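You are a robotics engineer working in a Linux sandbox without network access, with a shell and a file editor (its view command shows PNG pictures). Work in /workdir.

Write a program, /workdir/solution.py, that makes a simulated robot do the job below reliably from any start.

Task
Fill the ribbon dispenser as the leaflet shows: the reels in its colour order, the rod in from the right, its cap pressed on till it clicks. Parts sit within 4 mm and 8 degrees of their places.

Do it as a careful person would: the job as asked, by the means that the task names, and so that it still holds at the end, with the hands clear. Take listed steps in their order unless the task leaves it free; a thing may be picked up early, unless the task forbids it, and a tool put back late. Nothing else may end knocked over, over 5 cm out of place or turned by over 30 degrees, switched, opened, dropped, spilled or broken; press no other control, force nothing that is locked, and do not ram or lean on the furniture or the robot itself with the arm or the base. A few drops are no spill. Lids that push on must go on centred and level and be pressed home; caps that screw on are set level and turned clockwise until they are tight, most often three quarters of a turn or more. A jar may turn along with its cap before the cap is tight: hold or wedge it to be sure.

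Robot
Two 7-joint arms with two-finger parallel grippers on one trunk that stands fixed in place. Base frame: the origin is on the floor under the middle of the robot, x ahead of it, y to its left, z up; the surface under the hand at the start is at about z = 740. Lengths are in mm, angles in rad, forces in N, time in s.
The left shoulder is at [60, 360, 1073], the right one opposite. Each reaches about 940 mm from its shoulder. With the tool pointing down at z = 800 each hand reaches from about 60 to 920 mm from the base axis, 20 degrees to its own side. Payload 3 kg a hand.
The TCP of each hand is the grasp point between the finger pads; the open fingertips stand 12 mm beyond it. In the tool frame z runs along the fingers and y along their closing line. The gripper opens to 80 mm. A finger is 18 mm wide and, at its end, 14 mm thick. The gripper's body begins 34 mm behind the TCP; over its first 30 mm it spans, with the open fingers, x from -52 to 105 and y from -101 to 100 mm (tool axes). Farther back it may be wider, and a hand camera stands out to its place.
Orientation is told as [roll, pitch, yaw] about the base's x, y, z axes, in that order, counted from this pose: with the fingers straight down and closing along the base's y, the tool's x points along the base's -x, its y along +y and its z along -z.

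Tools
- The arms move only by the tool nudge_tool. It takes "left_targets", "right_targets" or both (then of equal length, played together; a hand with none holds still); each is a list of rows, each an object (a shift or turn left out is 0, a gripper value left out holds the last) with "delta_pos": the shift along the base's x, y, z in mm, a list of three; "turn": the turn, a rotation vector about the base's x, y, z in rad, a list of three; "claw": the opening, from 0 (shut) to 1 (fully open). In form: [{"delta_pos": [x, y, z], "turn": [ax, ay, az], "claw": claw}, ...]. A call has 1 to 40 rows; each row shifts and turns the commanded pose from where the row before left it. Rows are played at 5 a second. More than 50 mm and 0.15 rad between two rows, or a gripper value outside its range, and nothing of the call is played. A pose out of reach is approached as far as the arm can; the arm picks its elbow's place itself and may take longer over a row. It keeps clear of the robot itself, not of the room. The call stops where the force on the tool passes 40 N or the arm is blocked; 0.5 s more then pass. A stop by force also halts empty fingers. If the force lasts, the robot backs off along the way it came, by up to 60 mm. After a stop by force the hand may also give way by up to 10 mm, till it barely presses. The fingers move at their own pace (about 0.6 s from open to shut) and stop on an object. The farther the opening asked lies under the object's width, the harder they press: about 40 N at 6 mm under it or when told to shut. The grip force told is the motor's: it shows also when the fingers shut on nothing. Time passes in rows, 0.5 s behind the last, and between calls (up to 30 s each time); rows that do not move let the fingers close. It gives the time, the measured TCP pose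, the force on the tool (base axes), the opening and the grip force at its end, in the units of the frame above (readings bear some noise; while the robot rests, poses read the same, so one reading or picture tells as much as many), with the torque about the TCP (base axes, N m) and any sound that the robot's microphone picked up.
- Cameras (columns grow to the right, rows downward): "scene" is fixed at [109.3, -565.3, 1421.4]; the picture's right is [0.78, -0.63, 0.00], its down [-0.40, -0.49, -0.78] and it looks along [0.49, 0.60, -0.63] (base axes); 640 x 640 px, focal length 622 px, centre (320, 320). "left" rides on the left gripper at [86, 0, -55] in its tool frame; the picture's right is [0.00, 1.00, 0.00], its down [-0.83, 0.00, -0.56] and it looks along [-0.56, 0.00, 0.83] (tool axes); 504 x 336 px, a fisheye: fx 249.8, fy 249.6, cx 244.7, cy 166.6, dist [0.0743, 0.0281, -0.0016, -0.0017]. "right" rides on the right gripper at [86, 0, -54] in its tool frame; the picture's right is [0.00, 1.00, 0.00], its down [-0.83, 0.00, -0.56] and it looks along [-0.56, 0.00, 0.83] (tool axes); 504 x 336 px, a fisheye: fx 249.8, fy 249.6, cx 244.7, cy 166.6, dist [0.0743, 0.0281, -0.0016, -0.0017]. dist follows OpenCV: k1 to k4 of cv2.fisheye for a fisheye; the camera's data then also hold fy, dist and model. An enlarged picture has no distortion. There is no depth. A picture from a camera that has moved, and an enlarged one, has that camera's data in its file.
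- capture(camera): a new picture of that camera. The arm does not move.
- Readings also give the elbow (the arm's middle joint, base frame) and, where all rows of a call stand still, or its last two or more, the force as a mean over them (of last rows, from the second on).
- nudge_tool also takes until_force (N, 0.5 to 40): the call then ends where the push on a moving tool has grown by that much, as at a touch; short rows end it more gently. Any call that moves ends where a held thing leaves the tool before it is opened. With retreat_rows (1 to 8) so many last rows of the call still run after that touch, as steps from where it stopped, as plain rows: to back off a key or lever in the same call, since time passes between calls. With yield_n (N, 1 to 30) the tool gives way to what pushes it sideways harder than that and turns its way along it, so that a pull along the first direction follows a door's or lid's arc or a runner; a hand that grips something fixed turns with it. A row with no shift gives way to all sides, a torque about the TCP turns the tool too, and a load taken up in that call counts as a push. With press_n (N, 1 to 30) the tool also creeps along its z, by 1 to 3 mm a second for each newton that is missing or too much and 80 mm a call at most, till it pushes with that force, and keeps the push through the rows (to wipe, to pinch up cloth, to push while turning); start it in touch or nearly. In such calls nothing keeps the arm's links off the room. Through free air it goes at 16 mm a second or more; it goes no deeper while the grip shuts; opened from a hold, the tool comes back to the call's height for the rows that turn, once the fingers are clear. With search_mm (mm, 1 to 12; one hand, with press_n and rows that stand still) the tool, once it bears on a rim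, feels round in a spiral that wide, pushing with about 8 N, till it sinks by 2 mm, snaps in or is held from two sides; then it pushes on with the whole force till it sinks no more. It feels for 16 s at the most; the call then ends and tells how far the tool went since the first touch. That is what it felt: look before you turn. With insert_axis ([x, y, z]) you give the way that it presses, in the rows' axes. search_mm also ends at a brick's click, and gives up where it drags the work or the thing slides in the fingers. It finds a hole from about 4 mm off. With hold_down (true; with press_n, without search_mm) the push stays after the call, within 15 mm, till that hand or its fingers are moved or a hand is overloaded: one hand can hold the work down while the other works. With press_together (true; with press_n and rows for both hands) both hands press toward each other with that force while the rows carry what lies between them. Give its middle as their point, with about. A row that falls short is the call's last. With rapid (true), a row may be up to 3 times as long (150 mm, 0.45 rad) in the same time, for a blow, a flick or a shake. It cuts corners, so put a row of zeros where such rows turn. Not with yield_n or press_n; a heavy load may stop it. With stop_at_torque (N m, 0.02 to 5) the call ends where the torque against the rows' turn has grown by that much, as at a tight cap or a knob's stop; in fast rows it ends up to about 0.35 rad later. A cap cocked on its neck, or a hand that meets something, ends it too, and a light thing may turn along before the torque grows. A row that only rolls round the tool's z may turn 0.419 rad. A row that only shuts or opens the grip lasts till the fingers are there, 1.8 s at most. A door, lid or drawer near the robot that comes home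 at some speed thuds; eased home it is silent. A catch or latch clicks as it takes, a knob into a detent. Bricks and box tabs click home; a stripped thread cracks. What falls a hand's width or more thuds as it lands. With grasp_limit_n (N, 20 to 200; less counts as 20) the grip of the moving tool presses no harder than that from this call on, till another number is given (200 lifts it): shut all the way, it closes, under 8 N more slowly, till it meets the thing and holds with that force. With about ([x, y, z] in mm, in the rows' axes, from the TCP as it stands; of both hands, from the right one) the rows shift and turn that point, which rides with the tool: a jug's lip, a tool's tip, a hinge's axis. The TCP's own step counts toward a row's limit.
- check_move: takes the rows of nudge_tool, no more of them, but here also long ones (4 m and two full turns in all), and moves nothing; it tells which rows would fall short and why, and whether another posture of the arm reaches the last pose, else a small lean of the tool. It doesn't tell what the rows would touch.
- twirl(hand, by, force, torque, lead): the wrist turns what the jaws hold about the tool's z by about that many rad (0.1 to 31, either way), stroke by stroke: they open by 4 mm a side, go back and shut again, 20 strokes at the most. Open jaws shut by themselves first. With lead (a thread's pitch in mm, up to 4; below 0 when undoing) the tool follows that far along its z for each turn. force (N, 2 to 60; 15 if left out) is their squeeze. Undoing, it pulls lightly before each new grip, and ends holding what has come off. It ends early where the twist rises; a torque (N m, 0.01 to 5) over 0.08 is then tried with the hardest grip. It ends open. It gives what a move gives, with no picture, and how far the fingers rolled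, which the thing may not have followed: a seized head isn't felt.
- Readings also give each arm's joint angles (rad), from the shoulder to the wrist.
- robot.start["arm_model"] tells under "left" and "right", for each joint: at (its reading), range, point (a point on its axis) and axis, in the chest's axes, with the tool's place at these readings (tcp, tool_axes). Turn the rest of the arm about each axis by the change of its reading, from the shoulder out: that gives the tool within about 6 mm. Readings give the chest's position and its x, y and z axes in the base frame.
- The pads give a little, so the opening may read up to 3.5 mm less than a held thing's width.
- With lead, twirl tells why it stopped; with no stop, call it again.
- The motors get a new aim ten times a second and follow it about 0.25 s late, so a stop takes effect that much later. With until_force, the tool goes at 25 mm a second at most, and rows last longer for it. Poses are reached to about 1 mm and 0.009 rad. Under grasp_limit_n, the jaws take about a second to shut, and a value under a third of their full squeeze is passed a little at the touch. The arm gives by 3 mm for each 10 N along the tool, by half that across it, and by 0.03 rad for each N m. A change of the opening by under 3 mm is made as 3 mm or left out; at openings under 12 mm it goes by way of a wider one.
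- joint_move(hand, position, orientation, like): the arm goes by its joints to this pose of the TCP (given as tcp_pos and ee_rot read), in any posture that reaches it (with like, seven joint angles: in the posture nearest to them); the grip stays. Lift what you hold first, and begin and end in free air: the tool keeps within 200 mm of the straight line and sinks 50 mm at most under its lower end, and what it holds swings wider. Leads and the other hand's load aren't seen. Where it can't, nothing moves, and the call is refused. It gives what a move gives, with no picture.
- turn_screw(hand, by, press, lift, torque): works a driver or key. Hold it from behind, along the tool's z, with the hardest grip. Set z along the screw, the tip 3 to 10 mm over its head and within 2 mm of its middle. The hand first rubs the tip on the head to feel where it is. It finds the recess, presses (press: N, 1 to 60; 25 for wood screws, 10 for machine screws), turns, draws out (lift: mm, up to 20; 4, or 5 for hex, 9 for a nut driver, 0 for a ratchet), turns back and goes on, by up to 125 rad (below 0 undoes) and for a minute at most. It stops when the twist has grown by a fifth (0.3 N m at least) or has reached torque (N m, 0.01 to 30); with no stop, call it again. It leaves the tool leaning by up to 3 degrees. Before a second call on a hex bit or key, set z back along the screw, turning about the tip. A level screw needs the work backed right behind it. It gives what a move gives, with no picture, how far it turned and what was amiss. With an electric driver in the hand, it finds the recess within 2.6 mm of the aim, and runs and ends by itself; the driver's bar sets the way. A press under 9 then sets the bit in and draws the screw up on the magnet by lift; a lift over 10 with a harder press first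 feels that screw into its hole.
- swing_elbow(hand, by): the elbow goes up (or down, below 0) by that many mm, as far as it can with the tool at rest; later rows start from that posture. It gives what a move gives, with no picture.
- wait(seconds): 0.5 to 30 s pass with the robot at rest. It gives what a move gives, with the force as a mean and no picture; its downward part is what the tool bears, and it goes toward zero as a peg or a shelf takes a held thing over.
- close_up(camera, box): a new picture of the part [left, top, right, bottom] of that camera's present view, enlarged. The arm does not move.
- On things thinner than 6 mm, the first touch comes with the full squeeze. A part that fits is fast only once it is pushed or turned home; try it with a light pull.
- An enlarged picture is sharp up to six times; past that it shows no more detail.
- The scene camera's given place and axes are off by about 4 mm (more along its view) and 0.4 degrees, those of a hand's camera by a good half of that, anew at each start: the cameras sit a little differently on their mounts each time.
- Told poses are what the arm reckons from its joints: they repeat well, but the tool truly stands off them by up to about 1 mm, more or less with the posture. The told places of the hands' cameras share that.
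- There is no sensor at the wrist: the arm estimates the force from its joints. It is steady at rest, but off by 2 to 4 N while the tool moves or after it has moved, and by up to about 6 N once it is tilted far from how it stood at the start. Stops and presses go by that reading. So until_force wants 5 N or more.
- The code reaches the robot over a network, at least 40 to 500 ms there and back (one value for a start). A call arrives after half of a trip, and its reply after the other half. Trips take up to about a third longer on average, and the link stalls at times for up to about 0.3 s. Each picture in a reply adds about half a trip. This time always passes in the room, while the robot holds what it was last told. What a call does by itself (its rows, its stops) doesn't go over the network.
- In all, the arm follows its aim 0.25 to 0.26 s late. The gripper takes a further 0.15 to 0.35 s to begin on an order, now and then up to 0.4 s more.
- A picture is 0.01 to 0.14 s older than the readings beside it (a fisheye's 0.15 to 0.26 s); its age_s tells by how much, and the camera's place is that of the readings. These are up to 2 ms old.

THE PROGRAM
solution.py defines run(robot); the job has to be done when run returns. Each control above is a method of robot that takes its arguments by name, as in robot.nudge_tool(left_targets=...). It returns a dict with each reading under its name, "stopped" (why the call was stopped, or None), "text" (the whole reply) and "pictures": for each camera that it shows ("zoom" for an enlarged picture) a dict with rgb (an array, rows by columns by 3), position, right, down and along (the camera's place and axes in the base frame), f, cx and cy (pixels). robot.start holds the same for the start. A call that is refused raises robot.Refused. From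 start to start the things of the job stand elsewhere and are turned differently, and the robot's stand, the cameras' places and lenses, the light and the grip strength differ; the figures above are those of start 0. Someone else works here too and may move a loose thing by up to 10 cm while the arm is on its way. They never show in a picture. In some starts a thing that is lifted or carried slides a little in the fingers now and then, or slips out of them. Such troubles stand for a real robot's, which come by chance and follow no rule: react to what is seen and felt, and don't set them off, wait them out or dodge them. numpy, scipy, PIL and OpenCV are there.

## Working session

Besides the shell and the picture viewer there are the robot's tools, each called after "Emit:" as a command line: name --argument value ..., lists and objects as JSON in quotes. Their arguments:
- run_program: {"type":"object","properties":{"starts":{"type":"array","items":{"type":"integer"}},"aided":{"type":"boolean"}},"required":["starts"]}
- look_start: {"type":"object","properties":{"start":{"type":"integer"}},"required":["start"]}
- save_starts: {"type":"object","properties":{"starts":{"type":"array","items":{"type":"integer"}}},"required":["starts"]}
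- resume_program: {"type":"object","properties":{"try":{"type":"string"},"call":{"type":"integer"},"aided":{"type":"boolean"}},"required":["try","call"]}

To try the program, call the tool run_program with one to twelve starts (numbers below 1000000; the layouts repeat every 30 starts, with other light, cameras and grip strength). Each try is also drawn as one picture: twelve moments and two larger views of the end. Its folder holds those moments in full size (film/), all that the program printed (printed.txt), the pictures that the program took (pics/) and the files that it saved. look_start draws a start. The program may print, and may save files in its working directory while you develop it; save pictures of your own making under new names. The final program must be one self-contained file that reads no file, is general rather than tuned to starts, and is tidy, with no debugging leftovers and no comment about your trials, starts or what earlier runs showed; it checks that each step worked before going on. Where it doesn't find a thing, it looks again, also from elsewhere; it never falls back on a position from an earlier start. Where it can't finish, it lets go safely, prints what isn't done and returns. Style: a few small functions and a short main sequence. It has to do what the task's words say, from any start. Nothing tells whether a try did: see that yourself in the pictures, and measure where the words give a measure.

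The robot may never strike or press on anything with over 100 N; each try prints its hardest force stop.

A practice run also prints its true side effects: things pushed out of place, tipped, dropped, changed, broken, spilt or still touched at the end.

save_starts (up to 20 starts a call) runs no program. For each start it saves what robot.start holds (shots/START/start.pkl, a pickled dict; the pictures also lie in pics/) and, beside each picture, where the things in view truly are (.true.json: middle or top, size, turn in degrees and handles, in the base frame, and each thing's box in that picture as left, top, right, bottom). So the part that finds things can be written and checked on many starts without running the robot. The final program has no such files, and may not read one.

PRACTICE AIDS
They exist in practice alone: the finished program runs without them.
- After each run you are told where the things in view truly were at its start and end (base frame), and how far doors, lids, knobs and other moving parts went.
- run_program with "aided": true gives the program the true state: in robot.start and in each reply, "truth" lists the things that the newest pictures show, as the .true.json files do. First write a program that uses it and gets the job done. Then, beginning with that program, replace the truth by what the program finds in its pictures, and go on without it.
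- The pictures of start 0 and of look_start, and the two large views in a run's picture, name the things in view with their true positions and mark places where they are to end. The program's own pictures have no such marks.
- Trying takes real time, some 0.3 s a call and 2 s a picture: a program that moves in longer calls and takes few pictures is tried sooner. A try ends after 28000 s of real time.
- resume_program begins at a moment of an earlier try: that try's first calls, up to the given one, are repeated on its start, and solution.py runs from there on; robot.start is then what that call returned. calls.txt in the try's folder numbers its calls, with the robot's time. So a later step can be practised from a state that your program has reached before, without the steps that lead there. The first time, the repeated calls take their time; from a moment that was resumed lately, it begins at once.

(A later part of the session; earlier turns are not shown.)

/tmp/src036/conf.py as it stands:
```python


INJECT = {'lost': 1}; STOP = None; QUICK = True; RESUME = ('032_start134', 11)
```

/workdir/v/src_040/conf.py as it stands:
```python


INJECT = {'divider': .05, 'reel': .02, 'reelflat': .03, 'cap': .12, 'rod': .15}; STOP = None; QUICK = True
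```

```bash
cd /workdir && cat src/p4.py && cat p498.py
```

```text
# ---------------------------------------------------------------- the parts and their grips

class Part:
    """A thing with its believed pose, which may ride with an arm or with the box.

    rests: how it can lie, as (roll, height of its middle, range of yaw); wobble: how far it may tilt from that.
    turns: the turns that leave it looking the same.
    grips, tips: poses of the hand in its frame that can put it into the box, or tip it upright.
    """

    def __init__(self, name, shape, tint, rests, wobble=.1, turns=(), grips=(), tips=()):
        self.name, self.shape, self.tint, self.rests, self.wobble = name, shape, tint, rests, wobble
        self.turns, self.grips, self.tips, self.is_round = turns, grips, tips, len(turns) > 2
        self.handled = self.fast = False
        self.place(MID_REACH, known=False)

    def place(self, pose, carrier=None, known=True):
        self.carrier, self.known = carrier, known
        self.local = inv(carrier.pose) @ pose if carrier else pose

    def correct(self, pose):
        """Takes over a measured pose, but for the turns that no picture shows."""
        if not self.turns:
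            return self.place(frame(*figures(pose)[:4]))
        pose = min((pose @ turn for turn in self.turns), key=lambda turned: norm(turned - self.pose))
        if self.is_round:
            pose = nudged(aligned(self.pose, pose[:3, 1]), (pose - self.pose)[:3, 3])
        self.place(pose, self.carrier)

    @property
    def pose(self):
        return self.carrier.pose @ self.local if self.carrier else self.local

    @property
    def middle(self):
        return carried(self.pose, self.shape.middle)

    def pinches(self):
        """Grips along each of its axes, from all round, deep and shallow: to move it however it lies."""
        for axis, spin, flip, depth in product((frame(), frame(yaw=90), frame(roll=90)), SPINS, FLIPS, (33, 16, 8)):
            x, y, z = carried(inv(axis @ spin), self.shape.points).T
            reached = z > z.max() - depth
            grip = axis @ spin @ frame(x[reached].mean(), 0, z.max() + 12 - depth) @ flip
            padded = reached & (abs(x - x[reached].mean()) < 8) & (z < z.max() + 18 - depth)
            if padded.any() and min(y[padded].max(), -y[padded].min()) > self.width(grip) / 2 - .5 < 36:
                yield grip

    def width(self, grip):
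        return np.ptp(self.shape.corners @ grip[:3, 1])


MID_REACH = frame(600, 0, MAT_HEIGHT)  # The search for a thing that has not been seen yet spreads out from here.
FLIPS = np.eye(4), frame(yaw=180)
SPINS = [frame(tilt=spin) for spin in range(0, 360, 15)]
ROD_GRIP = frame(y=-8, z=2, yaw=-90, tilt=45)


def new_divider():
    return Part('divider', DIVIDER, 'wood', [(0, 23.5, 180), (90, 2, 360)], 2, FLIPS,
                [frame(z=19.5, tilt=tilt) for tilt in (0, -15, 15, -25)],
                [frame(y=13.5, z=3, yaw=90, tilt=62), frame(x=24, z=14, tilt=58)])


def new_reel(colour):
    return Part(colour + ' reel', REEL, colour, [(0, 28, 180), (90, 10, 0)], 6, [a @ b for a in FLIPS for b in SPINS],
                [frame(tilt=tilt) @ frame(z=28) for tilt in (0, -20, 15)], [frame(y=6.5, z=1, yaw=90, tilt=62)])


def new_rod():
    return Part('rod', ROD, 'wood', [(0, 13, 360)], 2, SPINS, [ROD_GRIP])


def new_cap():
    return Part('cap', CAP, 'black', [(0, 11, 360), (90, 9, 0), (-90, 9, 0)], 10, SPINS,
                [frame(y=7.5, yaw=90, tilt=61), frame(y=7.5, z=3, yaw=90, tilt=45)],
                [frame(y=-10, z=6, yaw=90, tilt=-35)])


# ---------------------------------------------------------------- the bench: room to move, and finding things

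HOVER = frame(z=60)
SIGHT, WIDE_SIGHT = frame(25, 0, 110), frame(-5, 0, 160)
STATIONS = [frame(x, side * y, 205) for x, y in ((-130, 130), (65, 200), (-130, 380), (65, 420)) for side in (1, -1)]
ALL_ROUND = (-75, -25), (-40, -5), (0, -25), (0, 20), (40, -5), (75, -25)
POSSIBLE, LIKELY, SURE = .33, .57, .72


def cheapest(options):
    """The (cost, ...) options of finite cost without their costs, the cheapest first."""
    return [option[1:] for option in sorted(options, key=lambda option: option[0]) if option[0] < np.inf]


class Bench:
    """What is known of the things on the table, and the means to look at them."""

    def __init__(self, robot):
        self.robot, self.arms = robot, [Arm(robot, 'left', 1), Arm(robot, 'right', -1)]
        self.box = Part('dispenser', BOX, 'white', [(0, 27, 60)])
        self.leaflet = Part('leaflet', LEAFLET, 'white', [(0, LEAFLET.middle[2] + TABLE_HEIGHT - MAT_HEIGHT, 50)])
        self.dividers, self.rod, self.cap = [new_divider() for _ in SLOTS], new_rod(), new_cap()
        self.reels = {colour: new_reel(colour) for colour in COLOURS}
        self.parts = [self.box, self.leaflet, *self.dividers, *self.reels.values(), self.rod, self.cap]
        self.holders, self.active = [], self.arms[0]
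        self.mat = Shape([block((0, 1200), (-900, 900), (0, 2000))], spacing=2000)  # Anywhere, till it is seen.

    def other(self, arm):
        return self.arms[arm is self.arms[0]]

    def bodies(self, but=None):
        """All known things as (shape, pose), but for one and what it carries."""
        return self.holders + [(part.shape, part.pose) for part in self.parts
                               if part.known and (but is None or but not in (part, part.carrier))]

    def over_box(self, points):
        return (abs(carried(inv(self.box.pose), points)[..., :2]) < (37, WALL)).all(-1)

    def sunk(self, bodies):
        """How far the bodies reach under the box's floor, the mat or the table."""
        points = np.vstack([carried(pose, shape.corners) for shape, pose in bodies])
        ground = np.where(self.mat.distance(points) < 5, MAT_HEIGHT, TABLE_HEIGHT) + 6 * self.over_box(points)
        return (ground - points[:, 2]).max()

    def travel(self, arm, hand):
        """Goes up, over at the lowest height that is clear, and on to the pose; a load is carried low."""
        others = self.bodies(arm.held) + hand_bodies(self.other(arm).pose, self.other(arm).gap)
        for height in max(arm.pose[2, 3], 0 if arm.held else hand[2, 3]) + np.arange(0, 300, 12):
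            up, over = (frame(z=height - pose[2, 3]) @ pose for pose in (arm.pose, hand))
            way = (hand_bodies(pose, arm.gap) + ([(arm.held.shape, pose @ arm.held.local)] if arm.held else [])
                   for pose in [up, *steps(up, over, 25)])
            if all(self.sunk(bodies) < -18 and clear(bodies, others, 10) for bodies in way):
                return arm.move(up, over, hand)
        raise Mishap(f'the {arm.name} hand has no free way')

    def use(self, arm):
        """Sends the other arm out of the way."""
        self.active, other = arm, self.other(arm)
        if norm(other.pose - other.home) > 20:
            other.go_home()
        if arm.twisted:
            arm.go_home()

    def visit(self, hands):
        """Takes an arm to one after another of these poses that is free, the easiest first."""
        options = [(arm.strain(hand) + norm(arm.pose - hand) / 200 + 2 * (arm is not self.active), arm, hand)
                   for arm in self.arms for hand in hands]
        for arm, hand in cheapest(options):
            if clear(hand_bodies(hand, arm.gap), self.bodies(), 20):
                self.use(arm)
                if arm.reaches(hand):
                    self.travel(arm, hand)
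                    yield arm

    def match(self, view, part, pose, width):
        spread = width, width, 3, part.wobble, part.wobble, min(10, 60 * width / part.shape.radius)
        load = [(inner.shape, pose @ inner.local) for inner in self.parts if inner.carrier is part]
        return refine(view, part.shape, part.tint, pose, spread, self.bodies(part) + load)

    def likenesses(self, view, part, margin, within=np.inf):
        """(pose, quality) of what looks like the part, up to margin off the mat and within this of its last place."""
        step = 1.4 * part.shape.grain
        spots = block(np.arange(250, 1100, step), np.arange(-650, 650, step), (MAT_HEIGHT,))
        spots = spots[(self.mat.distance(spots) < margin) & (norm((spots - part.middle)[:, :2], axis=1) < within)]
        spots[self.mat.distance(spots) > 5, 2] = TABLE_HEIGHT
        free = view.free_of(self.bodies(part))
        fits = [self.match(view, part, pose, part.shape.grain)
                for rest in part.rests for pose in guesses(view, free, part.shape, part.tint, rest, spots)]
        fits = [fit for fit in fits if fit[1] > POSSIBLE and clear([(part.shape, fit[0])], self.bodies(part), -4)]
        return sorted(fits, key=lambda fit: -fit[1])

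    def watch(self, arm, part):
        """Measures a part anew in a close-up from where the arm is; tells whether it was there."""
        view = arm.look(carried(part.pose, part.shape.corners))
        pose, quality = self.match(view, part, part.pose, 3)
        trust = part.known * (.3 if part.carrier or part is self.box else .15)
        fits = [(pose, quality + trust)]
        if not part.carrier and not (part.known and quality > SURE):
            fits += [(pose, quality + trust / 2) for pose, quality in self.likenesses(view, part, np.inf, 30)]
        pose, quality = max(fits, key=lambda fit: fit[1])
        if quality > SURE:
            part.correct(pose)
        return quality > SURE

    def inspect(self, part):
        """Looks closely for a part where it is believed to be, from up to three sides."""
        if self.active.sees(part.middle) and self.watch(self.active, part):
            return True
        hands = [frame(*part.middle, yaw, tilt) @ SIGHT for yaw in (0, 45, -45, 90, -90) for tilt in (0, -25)]
        return any(self.watch(arm, part) for arm in islice(self.visit(hands), 3 if part.known else 2))

    def overviews(self, near):
        """Whole views from where the arm is and then from all over the table, the nearest first."""
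        yield self.active.look()
        for hand in sorted(self.box.pose @ STATIONS, key=lambda pose: norm(pose[:3, 3] - near)):
            for arm in islice(self.visit([hand]), 1):
                yield arm.look()

    def find_fallen(self, part):
        """Looks from all round at the place where a part has fallen; tells whether it lies there, however turned."""
        self.inspect(self.box)
        hands = [frame(*part.middle[:2], MAT_HEIGHT + 25, *turn) @ WIDE_SIGHT for turn in ALL_ROUND]
        views = [arm.look() for hand in hands for arm in islice(self.visit([hand]), 1)]
        if not views:
            return False
        fits, bodies = [], self.bodies(part)
        seats = [self.box.pose @ seat for seat in {DIVIDER: SLOTS, REEL: BAYS}.get(part.shape, ())]
        for pose in [part.pose, *seats, *tumbles(views, bodies, self.mat, part.shape, part.tint, part.middle)]:
            for view, width in zip(2 * views, np.geomspace(3, .5, 2 * len(views))):
                pose = refine(view, part.shape, part.tint, pose, width * np.array((1, 1, 1, 2, 2, 2)), bodies)[0]
            fits.append((pose, np.mean([Edges(view, part.shape, part.tint, pose, bodies).quality() for view in views])))
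        pose, quality = max(fits, key=lambda fit: fit[1])
        if quality < .25:
            return False
        carrier = self.box if self.over_box(carried(pose, part.shape.middle)) else None
        part.place(unspun(pose) if part.is_round else pose, carrier)
        return quality > LIKELY or self.inspect(part)

    def search(self, part, views, margin):
        """Looks closely at what resembles a part in the views; tells whether it is found."""
        last = part.pose
        for view in views:
            for pose, _ in self.likenesses(view, part, margin)[:2]:
                part.place(pose, known=False)
                if self.inspect(part):
                    return True
                part.place(last, known=False)
        return False

    def locate(self, part, views=()):
        """Confirms where a part is, or else searches for it: where it may have fallen, on the mat, on the table."""
        if part.known and self.inspect(part):
            return
        part.place(part.pose, known=False)
        if not (part.handled and self.find_fallen(part) or any(
                self.search(part, chain(views, self.overviews(part.middle)), margin)
                for margin in (-15 if part.tint in ('wood', 'white') else 150, 500))):
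            raise Mishap(f'the {part.name} cannot be found')


# ---------------------------------------------------------------- getting to know the bench

def calibrate(bench, arm):
    """Learns from views of the box how the arm's camera sits and how it shows the mat's grey."""
    box, sightings = bench.box, []
    bench.use(arm)
    for yaw, tilt in (0, 0), (0, -20), (0, 20), (70, 10), (-70, 10), (-60, -15), (60, -15), (0, -35):
        hand = box.pose @ frame(z=30, yaw=yaw, tilt=tilt) @ SIGHT
        if len(sightings) < 5 and arm.strain(hand) < np.inf and arm.reaches(hand):
            bench.travel(arm, hand)
            if not sightings:
                view, mat = arm.look(), carried(box.pose, block(np.arange(-75, -45, 3), np.arange(-60, 60, 3), (0,)))
                arm.grey = arm.grey * np.median(view.colours(view.pixels(mat)), axis=0)
            view = arm.look(carried(box.pose, BOX.corners))
            pose, quality = refine(view, BOX, 'white', box.pose, (5, 5, 5, 1, 1, 2))
            if quality > LIKELY:
                sightings.append((view, pose))
    if len(sightings) < 3:
        raise Mishap('the dispenser is not where it was seen')
    arm.mount = mount_from(sightings)
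    view, pose = sightings[-1]
    box.place(frame(*(view.told @ arm.mount @ inv(view.camera) @ pose)[:2, 3], MAT_HEIGHT, figures(pose)[3]))


def read_order(bench):
    """The reels' colours from left to right, as the leaflet's view from above shows them."""
    leaflet = bench.leaflet
    for arm in bench.visit([bench.box.pose @ frame(x, y, 230, tilt=-30) for x in (-60, -120) for y in (0, -60, 60)]):
        fits = bench.likenesses(arm.look(), leaflet, 400)
        if not fits or fits[0][1] < LIKELY:
            continue
        leaflet.place(fits[0][0])
        view = arm.look(carried(leaflet.pose, np.vstack(BANDS)))
        options = []
        for shift in range(-12, 13, 2):
            colours = view.colours(view.pixels(carried(leaflet.pose @ frame(y=shift), BANDS)))
            shares = {colour: tinted(colours, colour).mean(1) for colour in COLOURS}
            options += [(min(shares[colour][k] for k, colour in enumerate(order)), order)
                        for order in permutations(COLOURS)]
        share, order = max(options)
        if share > .5:
            return order
    raise Mishap('the leaflet cannot be read')


def survey(bench):
    """Finds every thing and gives the order of the colours."""
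    for arm in sorted(bench.arms, key=lambda arm: arm.side * arm.pose[1, 3]):
        bench.travel(arm, frame(420, 200 * arm.side, 1000, tilt=-10))
        pixels = arm.look().lens['rgb'][:200].reshape(-1, 3)
        arm.grey = np.percentile(pixels[np.ptp(pixels, axis=1) < .3 * pixels.max(1)], 40, axis=0)
    views = [arm.look() for arm in bench.arms]
    bench.mat = mat_in(views)
    bench.locate(bench.box, views)
    for arm in bench.arms:
        arm.home[1, 3] = bench.box.pose[1, 3] + 400 * arm.side
    for arm in bench.active, bench.other(bench.active):
        calibrate(bench, arm)
    order = read_order(bench)
    views = [arm.look() for station in STATIONS[:4] for arm in islice(bench.visit([bench.box.pose @ station]), 1)]
    bench.mat = mat_in(views)
    for part in bench.parts[2:]:
        bench.locate(part, views)
        if part in (*bench.dividers, bench.rod):
            bench.holders.append((STANDS if part is bench.rod else RAILS, part.pose))
    return order
import sys,glob,pickle,time
from dev import save,load
exec(open(sys.argv[1] if len(sys.argv)>1 else '/workdir/final.py').read())
np.set_printoptions(precision=1,suppress=True,linewidth=200)
from ov import picfile
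class R: pass
def bench0():
    r=R(); r.start=pickle.load(open(sorted(glob.glob('shots/*/start.pkl'))[0],'rb')); return Bench(r)
def scene(bx,by,nd,nr=0):
    b=bench0(); b.box.place(frame(bx,by,748)); b.mat=Shape([block((bx-170,bx+90),(by-320,by+320),(0,2000))],spacing=2000)
    b.leaflet.place(frame(bx+150,by,740))
    for a in b.arms: a.home[1,3]=by+400*a.side
    for d,s in zip(b.dividers[:nd],SLOTS): d.place(b.box.pose@s,b.box)
    for r,s in zip(list(b.reels.values())[:nr],BAYS): r.place(b.box.pose@s,b.box)
    return b
if __name__=='__main__':
    v=View(load(picfile('047_start498',174)),grey=95); w=View(load(picfile('047_start498',149)),grey=95)
    box,q=refine(w,BOX,'white',frame(510,-25,748),(5,5,5,1,1,2)); print('box',figures(box),q)
    fits=[refine(v,DIVIDER,'wood',box@frame(-12,-1,21,tilt=t)@frame(roll=90),(3,3,3,4,4,4)) for t in (20,25,30)]
    p,q=max(fits,key=lambda f:f[1]); local=inv(box)@p; print('div',local.round(2),q)
    pickle.dump(local,open('v/l498.pkl','wb'))
    b=scene(510,-25,1); d=b.dividers[1]; d.place(b.box.pose@local,b.box)
    P=list(d.pinches()); print(len(P))
    rows=[]
    for t in levelled(d.pose)@d.turns:
        for g in P:
            s=min(a.strain(t@g) for a in b.arms)
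            if s<np.inf:
                m=max([m for m in (-8,-6,-4,-3,-2,-1.5,0,1.5,8) if has_room(b,d,t,g,m)]+[-99]); rows.append((m,round(d.width(g)),figures(inv(b.box.pose)@t@g)))
    for r in sorted(rows,key=lambda r:-r[0])[:12:2]: print(r)
```

```bash
cd /workdir && cat src/p5.py
```

```text
# ---------------------------------------------------------------- taking and putting down

def hand_for(bench, part, pose, grip):
    """The hand's pose for a grip on the part at this pose, raised if it would touch the ground, and its opening."""
    hand, gaps = levelled(pose) @ grip, np.minimum(79, part.width(grip) + np.array((16, 11, 6)))
    hand = frame(z=max(0, 1.3 + bench.sunk(hand_bodies(hand, gaps[0])))) @ hand
    return hand, next((gap for gap in gaps if clear(hand_bodies(hand, gap)[:2], bench.bodies(part), 1)), gaps[-1])


def above(hand):
    """The pose from which a hand comes down square to its closing line."""
    return nudged(hand, unit((0, 0, 1) - hand[2, 1] * hand[:3, 1]) * HOVER[2, 3])


def has_room(bench, part, pose, grip, margin):
    hand, gap = hand_for(bench, part, pose, grip)
    bodies = hand_bodies(hand, gap) + hand_bodies(hand, part.width(grip))[:2]
    return hand[2, 3] - (levelled(pose) @ grip)[2, 3] < 6.5 and clear(bodies, bench.bodies(part), margin)


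def holds(bench, part, pose, grips, margins, goal=None):
    """Each arm's six easiest (arm, turned pose, grip) that have room at the part's pose and that reach the goal."""
    options = cheapest((arm.strain(turned @ grip) + (0 if goal is None else arm.strain(goal @ grip)), arm, turned, grip)
                       for turned in levelled(pose) @ part.turns for arm in bench.arms for grip in grips)
    given = []
    for margin, (arm, turned, grip) in product(margins, options):
        if given.count(arm) < 6 and has_room(bench, part, turned, grip, margin):
            given.append(arm)
            yield arm, turned, grip


def free_spots(bench, arm, part, grip, pose):
    """Poses all over the mat, tilted like this one, where the arm can put the part; the near and easy first."""
    places = block(np.arange(300, 900, 20), np.arange(-500, 500, 20), (MAT_HEIGHT,))
    lie = nudged(pose, -np.r_[pose[:2, 3], carried(pose, part.shape.corners)[:, 2].min()])
    spots = [(nudged(turn, place), (yaw, *place // 60)) for yaw in range(0, 360, 30)
             for turn in [frame(yaw=yaw) @ lie] for place in places[bench.mat.distance(places) < -35]]
    spots = cheapest((arm.strain(spot @ grip) + norm((spot - part.pose)[:2, 3]) / 80, spot, cell)
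                     for spot, cell in spots)
    others, served = bench.bodies(part), set()
    for margin, (spot, cell) in product((10, 4), spots):
        if (cell not in served and bench.mat.distance(carried(spot, part.shape.corners)).max() < -15
                and clear([(part.shape, spot)], others, 2 * margin) and has_room(bench, part, spot, grip, margin)):
            served.add(cell)
            yield spot


def ways(bench, part, goal, margins):
    """Holds on a part with where they take it.

    That is the goal; else a spot where it stands upright; else one where it lies better; else any free one,
    toward the arm that can put it in.
    """
    for hold in holds(bench, part, part.pose, part.grips, margins, goal):
        yield *hold, goal
    for arm, pose, grip in holds(bench, part, part.pose, part.tips, margins):
        spots = free_spots(bench, arm, part, grip, frame())
        for spot in islice((spot for spot in spots if any(holds(bench, part, spot, part.grips, margins, goal))), 2):
            yield arm, pose, grip, spot
    pinches = list(holds(bench, part, part.pose, list(part.pinches()), margins))
    able = [arm for arm in bench.arms if min(arm.strain(goal @ grip) for grip in part.grips) < np.inf]
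    for arm, pose, grip in pinches[::3]:
        for spot in free_spots(bench, arm, part, grip, pose):
            onward = chain(holds(bench, part, spot, part.grips, (8,), goal), holds(bench, part, spot, part.tips, (8,)))
            if any(hold[0] in able for hold in onward):
                yield arm, pose, grip, spot
                break
    for arm, pose, grip in pinches:
        spots = free_spots(bench, arm, part, grip, pose)
        for spot in islice(spots if arm in able else sorted(spots, key=lambda spot: arm.side * spot[1, 3]), 2):
            yield arm, pose, grip, spot


def plan(bench, part, goal):
    """The arm, the grip and the end of the first way that is within reach; if need be, one that grazes things."""
    for arm, pose, grip, spot in chain(ways(bench, part, goal, (8, 1.5)), ways(bench, part, goal, (0, -1.5))):
        bench.use(arm)
        hand = hand_for(bench, part, pose, grip)[0]
        if arm.reaches(above(hand), hand, HOVER @ hand, HOVER @ spot @ grip, spot @ grip):
            part.place(pose)
            return arm, grip, spot
    part.place(part.pose, known=False)
    raise Mishap(f'there is no way to take the {part.name}')


def take(bench, arm, part, grip):
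    """Looks at the part once more from above it, then feels down to it and grips it."""
    planned, gap = hand_for(bench, part, part.pose, grip)
    bench.travel(arm, above(planned))
    arm.open(gap)
    there = bench.watch(arm, part)
    for tilt in -28, 28:  # From one side a glint may hide it.
        hand = planned @ frame(tilt=tilt) @ inv(planned) @ above(planned)
        if not there and arm.strain(hand) < np.inf and clear(hand_bodies(hand, gap), bench.bodies(), 10):
            arm.move(hand)
            there = bench.watch(arm, part)
    hand = hand_for(bench, part, part.pose, grip)[0]
    if not there or apart(FINGERS[0], hand, planned) > 10:
        raise Mishap(f'the {part.name} has moved')
    arm.aim(above(hand))
    if arm.feel(hand, 5) > 3:
        raise Mishap(f'the fingers met something on the way to the {part.name}')
    arm.aim(hand)
    arm.play([{'claw': 0}] + 3 * [STILL])
    if not max(1.5, part.width(grip) - 6) < arm.gap < part.width(grip) + 1.5:
        arm.open(gap)
        raise Mishap(f'the fingers missed the {part.name}')
    part.place(levelled(part.pose), arm)
    part.local[1, 3], arm.held, arm.held_gap = 0, part, arm.gap


def check_hold(bench, arm):
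    """Measures how the part sits in the fingers now."""
    part, axes, fits = arm.held, arm.pose[:3, :3], []
    view = arm.look(carried(part.pose, part.shape.corners))
    for pitch in 0, 15, -15, 30, -30:
        start = nudged(part.pose, (0, 0, 0, 0, pitch, 0), axes)
        fits.append(refine(view, part.shape, part.tint, start, (4, .7, 4, 1, 6, 1), bench.bodies(part), axes))
        if fits[-1][1] > .65:
            break
    pose, quality = max(fits, key=lambda fit: fit[1])
    if quality < .38:
        raise Mishap(f'the {part.name} does not sit in the fingers as it should')
    part.correct(pose)


def release(arm, pose, carrier=None):
    """Opens the fingers, leaving the part at this pose, and lifts them clear."""
    part, arm.held = arm.held, None
    part.place(pose, carrier)
    arm.open(arm.gap + 11)
    arm.move(HOVER @ arm.pose)


def put_down(bench, arm, spot):
    """Sets the held part on a spot, making up for a turn in the fingers where the hand can."""
    part, raised, planned = arm.held, frame(z=20), spot @ inv(arm.held.local)
    bench.travel(arm, raised @ planned)
    check_hold(bench, arm)
    hand = spot @ inv(part.local)
    if bench.sunk(hand_bodies(hand, arm.gap)) > 5 or arm.strain(hand) == np.inf:
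        hand = planned
    arm.move(raised @ hand)
    arm.feel(frame(z=-5) @ hand, 1.5, 6)
    release(arm, spot)


# ---------------------------------------------------------------- putting in

def follow_box(bench, arm):
    """Measures the box with this arm's camera; tells how far it has moved since it was last seen."""
    box, last = bench.box, bench.box.pose
    if not bench.watch(arm, box):
        fits = bench.likenesses(arm.look(), box, 50, 150)
        if not fits:
            raise Mishap('the dispenser is not where it was seen')
        box.place(fits[0][0])
    return apart(BOX, box.pose, last)


def hold_at(bench, arm, place):
    """Carries the part to a place in the box's frame, and measures the box and the part there."""
    for _ in range(3):
        bench.travel(arm, bench.box.pose @ place @ inv(arm.held.local))
        if follow_box(bench, arm) < 8:
            return check_hold(bench, arm)
    raise Mishap('the dispenser does not stay in its place')


def lower_in(bench, arm, seat):
    """Lowers a divider or a reel as far as the fingers have room, and lets go."""
    part = arm.held
    bench.travel(arm, bench.box.pose @ frame(x=-85) @ HOVER @ seat @ inv(part.local))  # Not over the other parts.
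    for _ in range(3):
        hold_at(bench, arm, HOVER @ seat)
        hand = bench.box.pose @ seat @ inv(part.local)
        arm.aim(HOVER @ hand, part.local[:3, 3])
        for _ in range(30):
            if not clear(hand_bodies(hand, arm.gap + 11), bench.bodies(part), 1.5):
                hand = frame(z=1) @ hand
        if arm.feel(hand, 2.5) < 3:
            release(arm, bench.box.pose @ seat, bench.box)
            return arm.move(frame(y=-35) @ arm.pose)  # Seen edge-on, its depth would hardly show.
    raise Mishap(f'the {part.name} does not go in')


def back_out(bench, arm):
    """Draws a held rod or cap outward till it is off the axle."""
    for _ in range(10 * (arm.held in (bench.rod, bench.cap))):
        local = inv(bench.box.pose) @ arm.held.pose
        x, y, z = carried(local, arm.held.shape.points).T
        if ((np.hypot(x, z - AXLE) < 8) & (abs(y) < WALL + 20)).any():
            arm.feel(nudged(arm.pose, 20 * np.sign(local[1, 3]) * bench.box.pose[:3, 1]), 4, 20)


def watch_rod(bench, watcher, offset):
    """Measures the held rod's slope from the side; offset is what the two arms' frames differ by."""
    rod, pose = bench.rod, inv(offset) @ bench.rod.pose
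    view = watcher.look(carried(pose, ROD.corners))
    pose, quality = refine(view, ROD, 'wood', pose, (.2, .5, .7, 2, .1, .1), bench.bodies(rod), bench.box.pose[:3, :3])
    if quality > LIKELY:
        rod.correct(offset @ pose)


def thread_in(bench, arm, seat):
    """Pushes the rod in bit by bit while the other hand's camera watches it and the box, which a jam would shift."""
    rod, box, watcher = arm.held, bench.box, bench.other(arm)
    seen, short, jams = box.pose, 185, 0
    bench.travel(arm, seen @ seat @ frame(y=-short) @ inv(rod.local))
    bench.travel(watcher, seen @ frame(-140, -30, 125, tilt=-30))
    check_hold(bench, arm)
    if follow_box(bench, watcher) > 8:
        raise Mishap('the dispenser has moved')
    offset = seen @ inv(box.pose)
    while short > -1:
        if short > 60:
            watch_rod(bench, watcher, offset)
        goal = offset @ box.pose @ seat
        arm.aim(goal @ frame(y=-short) @ inv(rod.local), carried(rod.local, (0, min(171, short), 0)))
        short = max(-1, short - 14.5)
        stuck = arm.feel(goal @ frame(y=-short) @ inv(rod.local), 3, 10) > 3
        if follow_box(bench, watcher) > 4 or stuck:
            short, jams = 8 - (inv(offset @ box.pose @ seat) @ rod.pose)[1, 3], jams + 1
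        else:  # If the rod has edged the hole aside, following the hole would drag the box on and on.
            offset = nudged(offset, goal[:3, 0] * (inv(offset @ box.pose @ seat) @ goal)[0, 3])
        if jams > 3:
            raise Mishap('the rod does not go in')
    release(arm, box.pose @ seat, box)


def squeeze(bench, step):
    """Moves both hands along the rod toward each other."""
    shift = step / 3 * bench.box.pose[:3, 1]
    reply = bench.robot.nudge_tool(**{arm.name + '_targets': 3 * [{'delta_pos': (-arm.side * shift).tolist()}] + [STILL]
                                      for arm in bench.arms})
    for arm in bench.arms:
        arm.read(reply)


def press_on(bench, arm, seat):
    """Presses the cap onto the rod's tip till it clicks, while the other hand holds the rod's head."""
    cap, box, backer, before = arm.held, bench.box, bench.other(arm), seat @ frame(y=20)
    hold_at(bench, arm, frame(-80, 20, 15) @ before)  # Round the box, not over it.
    bench.travel(arm, box.pose @ before @ inv(cap.local))
    take(bench, backer, bench.rod, ROD_GRIP)
    try:
        for _ in range(3):
            follow_box(bench, arm)
            check_hold(bench, arm)
            arm.aim(box.pose @ before @ inv(cap.local), cap.local[:3, 3])
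            idle, arm.clicked = arm.force, False
            arm.feel(box.pose @ seat @ frame(y=-8) @ inv(cap.local), 1.2)
            for _ in range(20):
                if not arm.clicked and (arm.force - idle) @ box.pose[:3, 1] < 28:
                    squeeze(bench, 1.5)
            for _ in range(20):
                if (arm.force - idle) @ box.pose[:3, 1] > 4:
                    squeeze(bench, -1.5)
            ready = box.pose @ before @ inv(cap.local)
            if arm.clicked or arm.feel(ready, 1, 12) > 13:  # If no click is heard, a light pull tells.
                cap.fast = True
                return release(arm, box.pose @ seat, box)
            arm.feel(ready, 3, 15)
    finally:
        if backer.held:
            release(backer, bench.rod.pose, box)
    raise Mishap('the cap does not click')


# ---------------------------------------------------------------- the job

def let_go(bench, arm):
    """Puts a held part down on a free spot of the mat, or failing that right under the hand."""
    part = arm.held
    try:
        back_out(bench, arm)
        for spot in islice(free_spots(bench, arm, part, inv(part.local), part.pose), 1):
            put_down(bench, arm, spot)
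    except Mishap as mishap:
        print('While putting down:', mishap)
    if arm.held:
        arm.feel(frame(z=TABLE_HEIGHT - arm.pose[2, 3]) @ arm.pose, 3, 6)
        release(arm, part.pose)


def withdraw(bench):
    for arm in bench.arms:
        with suppress(Mishap, bench.robot.Refused):
            arm.go_home()


def persist(bench, tries, step):
    """Repeats a step, from home and with emptied hands, till it goes through without a mishap."""
    for left in reversed(range(tries)):
        try:
            return step()
        except (Mishap, bench.robot.Refused) as mishap:
            print('Mishap:', mishap)
            for arm in bench.arms:
                with suppress(Mishap, bench.robot.Refused):
                    if arm.held:
                        let_go(bench, arm)
            withdraw(bench)
            if not left:
                raise Mishap(mishap)


def seated(bench, part, seat):
    """Looks for a part that has been handled, in doubt from all round; tells whether it is in its seat."""
    def misfit():
        error = inv(bench.box.pose @ seat) @ part.pose
        return abs(np.r_[error[:3, 3] / (7, 5, 5), error[(0, 2), 1] / .2]).max()

    if part.carrier:
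        bench.locate(bench.box)
    bench.locate(part)
    if part.fast:  # A cap that has clicked is either on the rod or has fallen well away from it.
        return norm((bench.box.pose @ seat - part.pose)[:3, 3]) < 12
    if 1 < misfit() < 2.5:
        bench.find_fallen(part)
    return misfit() < 1


def fit(bench, part, seat, put_in):
    """Brings a part to its seat in the box, first tipping it over or shifting it if it lies badly for that."""
    for _ in range(5):
        if part.handled and seated(bench, part, seat) and (part.fast or part is not bench.cap):
            return part.place(bench.box.pose @ seat, bench.box)
        part.handled, part.fast = True, False
        goal = bench.box.pose @ seat
        arm, grip, spot = plan(bench, part, goal)
        if spot is goal and part is bench.rod:  # With the rod before its hole, this hand will not see the box.
            bench.travel(arm, HOVER @ goal @ grip)
            follow_box(bench, arm)
        take(bench, arm, part, grip)
        back_out(bench, arm)
        if spot is goal:
            put_in(bench, arm, seat)
        else:
            put_down(bench, arm, spot)
    raise Mishap(f'the {part.name} does not come to its place')


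def run(robot):
    bench, left = Bench(robot), ['everything']
    try:
        order = persist(bench, 3, lambda: survey(bench))
        dividers = sorted(bench.dividers, key=lambda divider: norm(divider.middle - bench.box.middle))
        jobs = [(divider, slot, lower_in) for divider, slot in zip(dividers, SLOTS)]
        jobs += [(bench.reels[colour], bay, lower_in) for colour, bay in zip(order, BAYS)]
        jobs += [(bench.rod, frame(y=-WALL - 9, z=AXLE), thread_in), (bench.cap, frame(y=WALL + 9, z=AXLE), press_on)]
        left = [job[0].name for job in jobs]
        for job in jobs:
            persist(bench, 10, lambda: fit(bench, *job))
            left.pop(0)
        print('The dispenser is filled:', ', '.join(order))
    except Mishap:
        print('Not done:', ', '.join(left))
    withdraw(bench)
```

```bash
cd /workdir && cat src/p1.py; ls runs/047_start498; cat runs/047_start498/printed.txt | head -40
```

```text
"""Fills the ribbon dispenser: dividers, reels in the leaflet's order, rod, cap.

Lengths are in mm and angles in degrees; a pose is a 4 x 4 matrix in the base frame.
Things are found by fitting their edges to the pictures of the hands' cameras.
"""
from contextlib import suppress
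from itertools import chain, islice, permutations, product

import cv2
import numpy as np
from numpy.linalg import inv, norm
from scipy.ndimage import gaussian_filter1d, grey_dilation, map_coordinates
from scipy.optimize import least_squares
from scipy.spatial import ConvexHull
from scipy.spatial.transform import Rotation


# ---------------------------------------------------------------- geometry

def frame(x=0, y=0, z=0, yaw=0, tilt=0, roll=0):
    pose = np.eye(4)
    pose[:3, :3] = Rotation.from_euler('xyz', [roll, tilt, yaw], degrees=True).as_matrix()
    pose[:3, 3] = x, y, z
    return pose


def figures(pose):
    """The six numbers from which frame makes this pose."""
    turns = np.arctan2(pose[1, 0], pose[0, 0]), -np.arcsin(np.clip(pose[2, 0], -1, 1)), np.arctan2(*pose[2, 1:3])
    return np.r_[pose[:3, 3], np.degrees(turns)]


def steps(start, end, pace):
    """Poses on the way from start to end, at most pace mm and a sixth as many degrees apart."""
    a, b = figures(start), figures(end)
    count = 1 + int(max(norm(b[:3] - a[:3]), 6 * norm(b[3:] - a[3:])) / pace)
    return [frame(*values) for values in np.linspace(a, b, count + 1)[1:]]


def carried(pose, points):
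    return np.asarray(points, float) @ pose[:3, :3].T + pose[:3, 3]


def unit(vectors):
    return vectors / (norm(vectors, axis=-1, keepdims=True) + 1e-9)


def nudged(pose, step, axes=np.eye(3)):
    """The pose shifted by step[:3] and turned about its origin by step[3:], in these axes."""
    result = pose.copy()
    result[:3, 3] += axes @ step[:3]
    if len(step) > 3:
        result[:3, :3] = Rotation.from_rotvec(axes @ step[3:], degrees=True).as_matrix() @ pose[:3, :3]
    return result


def aligned(pose, axis):
    """The pose turned the shortest way so that its y axis lies along this one."""
    normal = np.cross(pose[:3, 1], axis)
    return nudged(pose, np.r_[0, 0, 0, unit(normal) * np.degrees(np.arctan2(norm(normal), pose[:3, 1] @ axis))])


def levelled(pose):
    """The pose with its y axis made exactly upright or level, if it nearly is."""
    axis = unit(pose[:3, 1] * ((0, 0, 1) if abs(pose[2, 1]) > .7 else (1, 1, 0)))
    return aligned(pose, axis) if axis @ pose[:3, 1] > .99 else pose


def unspun(pose):
    """The pose turned about its y axis so that its x axis is level."""
    x, y, z = pose[:3, 1]
    return frame(*pose[:3, 3], np.degrees(np.arctan2(-x, y)), 0, np.degrees(np.arctan2(z, np.hypot(x, y))))


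def block(xs, ys, zs):
    return np.array(list(product(xs, ys, zs)), float)


def lathed(*profile):
    """Corners of a round piece about the y axis, from (y, radius) pairs."""
    turns = np.radians(np.arange(0, 360, 10))
    return np.array([(1.003 * r * np.cos(t), y, 1.003 * r * np.sin(t)) for y, r in profile for t in turns])


def ring(y, radius, facing, z=0):
    """Edge points of a hole or a printed circle on a face that looks along y."""
    turns = np.radians(np.arange(0, 360, 20))
    normal = (0, facing, 0)
    return [((radius * np.cos(t), y, z + radius * np.sin(t)), (-radius * np.sin(t) / 3, 0, radius * np.cos(t) / 3),
             normal, normal) for t in turns]


class Shape:
    """A union of convex pieces, with points along its edges and the two face normals at each."""

    def __init__(self, pieces, rings=(), spacing=4, least=1, grain=3):
        hulls = [ConvexHull(corners) for corners in pieces]
        self.planes = [np.unique(hull.equations.round(5), axis=0) for hull in hulls]
        rows = list(rings)
        for index, hull in enumerate(hulls):
            others = self.planes[:index] + self.planes[index + 1:]
            rows += [row for row in self.edges(hull, spacing, least)
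                     if not any((p[:, :3] @ row[0] + p[:, 3]).max() < .05 for p in others)]
        self.points, self.strokes, self.first, self.second = np.array(rows, float).transpose(1, 0, 2)
        self.sharp = (self.first * self.second).sum(1) < .85
        self.sharp[:len(rings)] = True
        self.pieces, self.corners, self.grain = pieces, np.vstack(pieces), grain
        self.middle = (self.corners.min(0) + self.corners.max(0)) / 2
        self.radius = norm(self.corners - self.middle, axis=1).max()

    @staticmethod
    def edges(hull, spacing, least):
        for i, neighbours in enumerate(hull.neighbors):
            for j in neighbours[neighbours > i]:
                first, second = hull.equations[[i, j], :3]
                if first @ second < .9999:
                    a, b = hull.points[np.intersect1d(hull.simplices[i], hull.simplices[j])]
                    count = max(least, round(norm(b - a) / spacing))
                    for k in range(count):
                        yield a + (b - a) * (k + .5) / count, (b - a) / count, first, second

    def distance(self, points):
        """How far points (in the shape's frame) are outside it; below 0 inside."""
        return np.min([(points @ p[:, :3].T + p[:, 3]).max(-1) for p in self.planes], axis=0)

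    def hides(self, points, eye, margin):
        """Which points the shape, grown by margin, hides from the eye (all in its frame)."""
        hidden = np.zeros(len(points), bool)
        for planes in self.planes:
            start = points @ planes[:, :3].T + planes[:, 3] - margin
            slope = (eye - points) @ planes[:, :3].T + 1e-9
            enter = np.where(slope < 0, -start / slope, 0).max(1)
            hidden |= np.maximum(enter, 0) < np.where(slope > 0, -start / slope, 1).min(1)
        return hidden

    def seen_from(self, eye):
        """Indices of the edge points that show from the eye, and which of them are outline."""
        rays = eye - self.points
        first, second = (self.first * rays).sum(1) > 0, (self.second * rays).sum(1) > 0
        shown = np.flatnonzero((first != second) | (first & second & self.sharp))
        shown = shown[~self.hides(self.points[shown], eye, -.1)]
        return shown, (first != second)[shown]


def apart(shape, pose, other):
    """How far the shape at one pose sticks out of itself at the other."""
    return shape.distance(carried(inv(other) @ pose, shape.corners)).max()


def clear(bodies, others, margin):
    """Whether all (shape, pose) pairs of one list keep this far from those of the other."""
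    for (a, here), (b, there) in product(bodies, others):
        between = inv(there) @ here
        if b.distance(carried(between, a.middle)) < a.radius + margin and (
                b.distance(carried(between, a.points)).min() < margin
                or a.distance(carried(inv(between), b.points)).min() < margin):
            return False
    return True


# ---------------------------------------------------------------- the kit and the hand
# Each part's y axis is the rod's direction when it sits in the box, whose origin is under its floor.

TABLE_HEIGHT, MAT_HEIGHT = 740, 748
WALL, AXLE = 75.1, 34
SLOTS = [frame(-.5, y, 29.5) for y in (41.25, 13.75, -13.75, -41.25)]
BAYS = [frame(y=y, z=AXLE) for y in (55, 27.5, 0, -27.5, -55)]

BOX = Shape([block((-37, 37), (s * (WALL - 8), s * WALL), (0, 54)) for s in (1, -1)]
            + [block(xs, (8 - WALL, WALL - 8), (0, z)) for xs, z in (((-37, -29), 26), ((-29, 29), 6), ((29, 37), 42))],
            [row for s in (1, -1) for row in ring(s * WALL, 5, s, AXLE) + ring(s * (WALL - 8), 5, -s, AXLE)],
            spacing=6, grain=5)
DIVIDER = Shape([np.vstack([block((-x, x), (-2.04, 2.04), (z,))
                            for x, z in ((30.5, -23.5), (32, -22), (32, 14.7), (24, 23.5))])],
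                ring(2, 6, 1, 4.5) + ring(-2, 6, -1, 4.5), least=5)
REEL = Shape([lathed((-10, 28), (-8.5, 28)), lathed((-8.5, 26.3), (8.5, 26.3)), lathed((8.5, 28), (10, 28))],
             [row for s in (1, -1) for r in (6.8, 12) for row in ring(10 * s, r, s)])
ROD = Shape([lathed((-9, 8), (-6, 11), (7, 11), (9, 9)), lathed((9, 4), (167, 4), (171, 2))], spacing=6)
CAP = Shape([lathed((-9, 11), (6, 11), (9, 8))], ring(-9, 4, -1))
RAILS = Shape([block((-25, 25), (-8.3, 8.3), (-23.5, -11.5))])
STANDS = Shape([block((-9, 9), (y - 4, y + 4), (-16, 1)) for y in (24, 145)])
LEAN = frame(tilt=31)
LEAFLET = Shape([np.vstack([carried(LEAN, block((0,), (-210, 210), (3, 312))), block((185,), (-200, 200), (0,))])],
                spacing=12, grain=9)
BANDS = [carried(LEAN, block((0,), np.arange(-3, 4) - 85 - 20.7 * k, np.arange(40, 65, 3))) for k in range(5)]

# A hand's frame has its origin at the TCP; with the fingers straight down its axes are the base's.
FINGERS = [Shape([np.vstack([block((-9, 9), (0, 14 * s), (-12, 8)), block((-11, 11), (4 * s, 27 * s), (34,))])])
           for s in (1, -1)]
PALM = Shape([np.vstack([block((-15, 15), (-102, 102), (34,)), block((-30, 30), (-102, 102), (100,))])], spacing=10)
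WRIST = Shape([block((28, 50.5), (-14, 14), (41.5, 90)), block((-105, -68), (-16, 16), (50, 90)),
               block((-55, 55), (-75, 75), (100, 240))], spacing=10)


def hand_bodies(hand, gap):
    """The shapes of a hand with their poses; its own camera sees all but the last."""
    return [(FINGERS[0], hand @ frame(y=gap / 2)), (FINGERS[1], hand @ frame(y=-gap / 2)), (PALM, hand), (WRIST, hand)]
calls.txt
film
film.png
pics
printed.txt
solution.py
Mishap: the divider slipped from the fingers
Mishap: there is no way to take the divider
Mishap: there is no way to take the divider
Mishap: there is no way to take the divider
Mishap: there is no way to take the divider
Mishap: there is no way to take the divider
Mishap: there is no way to take the divider
Mishap: there is no way to take the divider
Mishap: there is no way to take the divider
Mishap: there is no way to take the divider
Not done: divider, divider, divider, red reel, yellow reel, green reel, blue reel, pink reel, rod, cap
```

View /workdir/runs/047_start498/film.png

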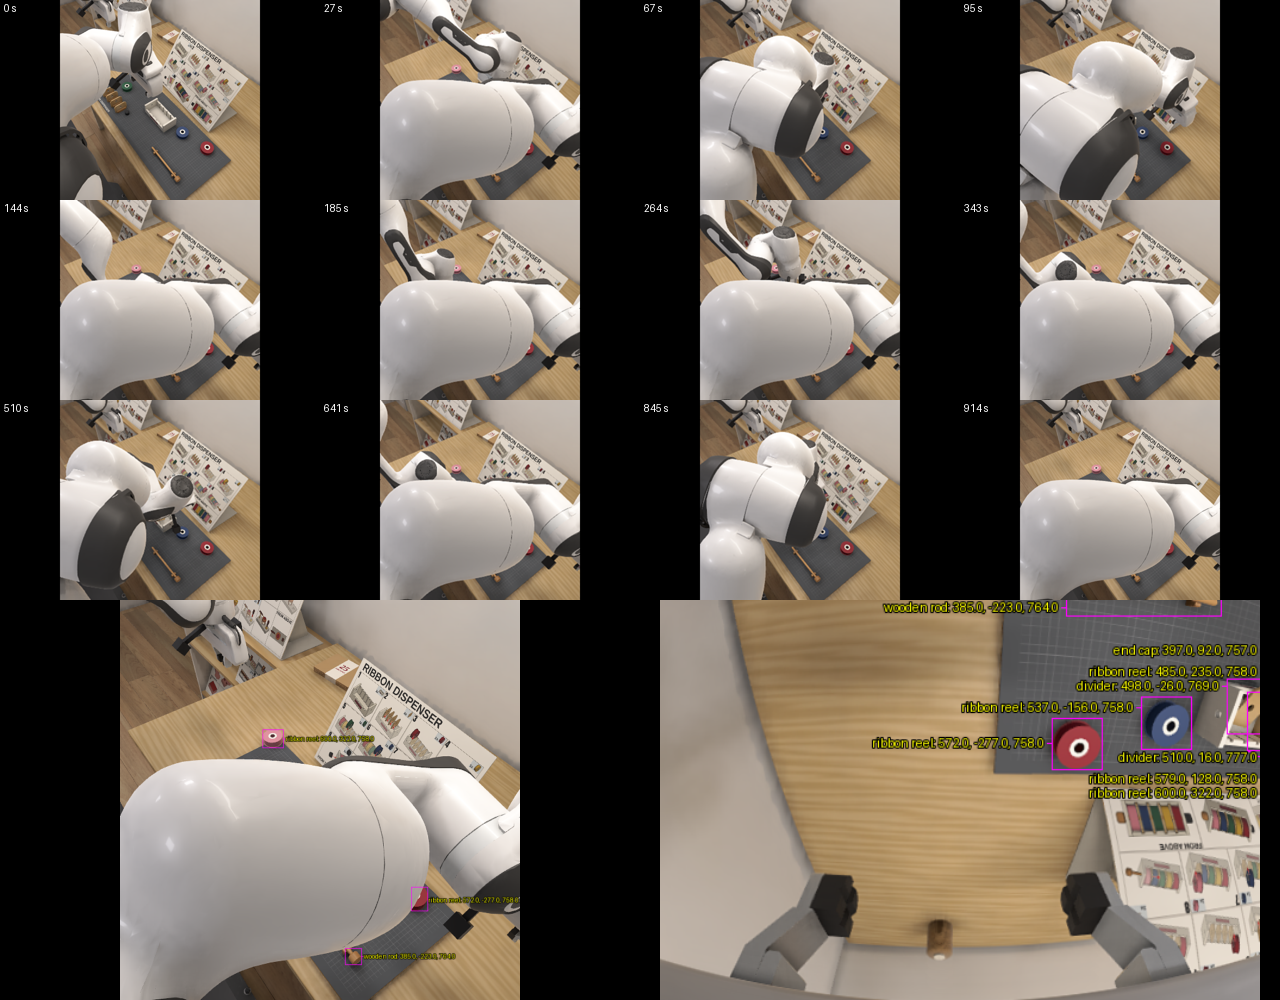

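```bash
cd /workdir && wc -l runs/047_start498/calls.txt && sed -n 135,185p runs/047_start498/calls.txt | cut -c1-170; ls runs/047_start498/pics | tail -5; cat src/conf.py; cat build.sh
```

```text
438 runs/047_start498/calls.txt
135 220.3 s nudge_tool
136 221.6 s nudge_tool
137 224.8 s nudge_tool
138 226.0 s nudge_tool
139 227.7 s nudge_tool
140 232.8 s nudge_tool
141 235.0 s nudge_tool
142 236.6 s nudge_tool
143 238.7 s nudge_tool
144 241.3 s joint_move
145 242.5 s nudge_tool
146 243.4 s joint_move
147 243.5 s check_move
148 249.1 s nudge_tool
149 249.3 s close_up
150 249.6 s check_move
151 254.2 s nudge_tool
152 254.4 s capture
153 256.1 s nudge_tool
154 258.9 s joint_move
155 259.0 s check_move
156 263.5 s nudge_tool
157 263.6 s capture
158 263.9 s check_move
159 267.3 s nudge_tool
160 267.5 s capture
161 267.7 s check_move
162 271.2 s nudge_tool
163 271.3 s capture
164 271.5 s check_move
165 275.2 s nudge_tool
166 275.4 s capture
167 277.1 s nudge_tool
168 280.0 s joint_move
169 280.2 s check_move
170 285.3 s nudge_tool
171 285.4 s capture
172 307.2 s check_move
173 312.1 s nudge_tool
174 312.2 s close_up
175 314.6 s nudge_tool
176 315.6 s joint_move
177 317.6 s nudge_tool
178 320.1 s joint_move
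179 320.2 s check_move
180 325.3 s nudge_tool
181 325.4 s close_up
182 327.4 s nudge_tool
183 329.5 s joint_move
184 329.6 s check_move
185 334.7 s nudge_tool
471_left.png
476_right.json
476_right.png
480_zoom.json
480_zoom.png


INJECT = {}; STOP = None; QUICK = True
#!/bin/bash
cd /workdir
cat src/p1.py src/p2.py src/p3.py src/p4.py src/p5.py > final.py
if [ "$1" = final ]; then cp final.py solution.py; else cat final.py src/conf.py src/shim.py > solution.py; fi
python -c "import ast;ast.parse(open('solution.py').read())"; wc -l final.py
```

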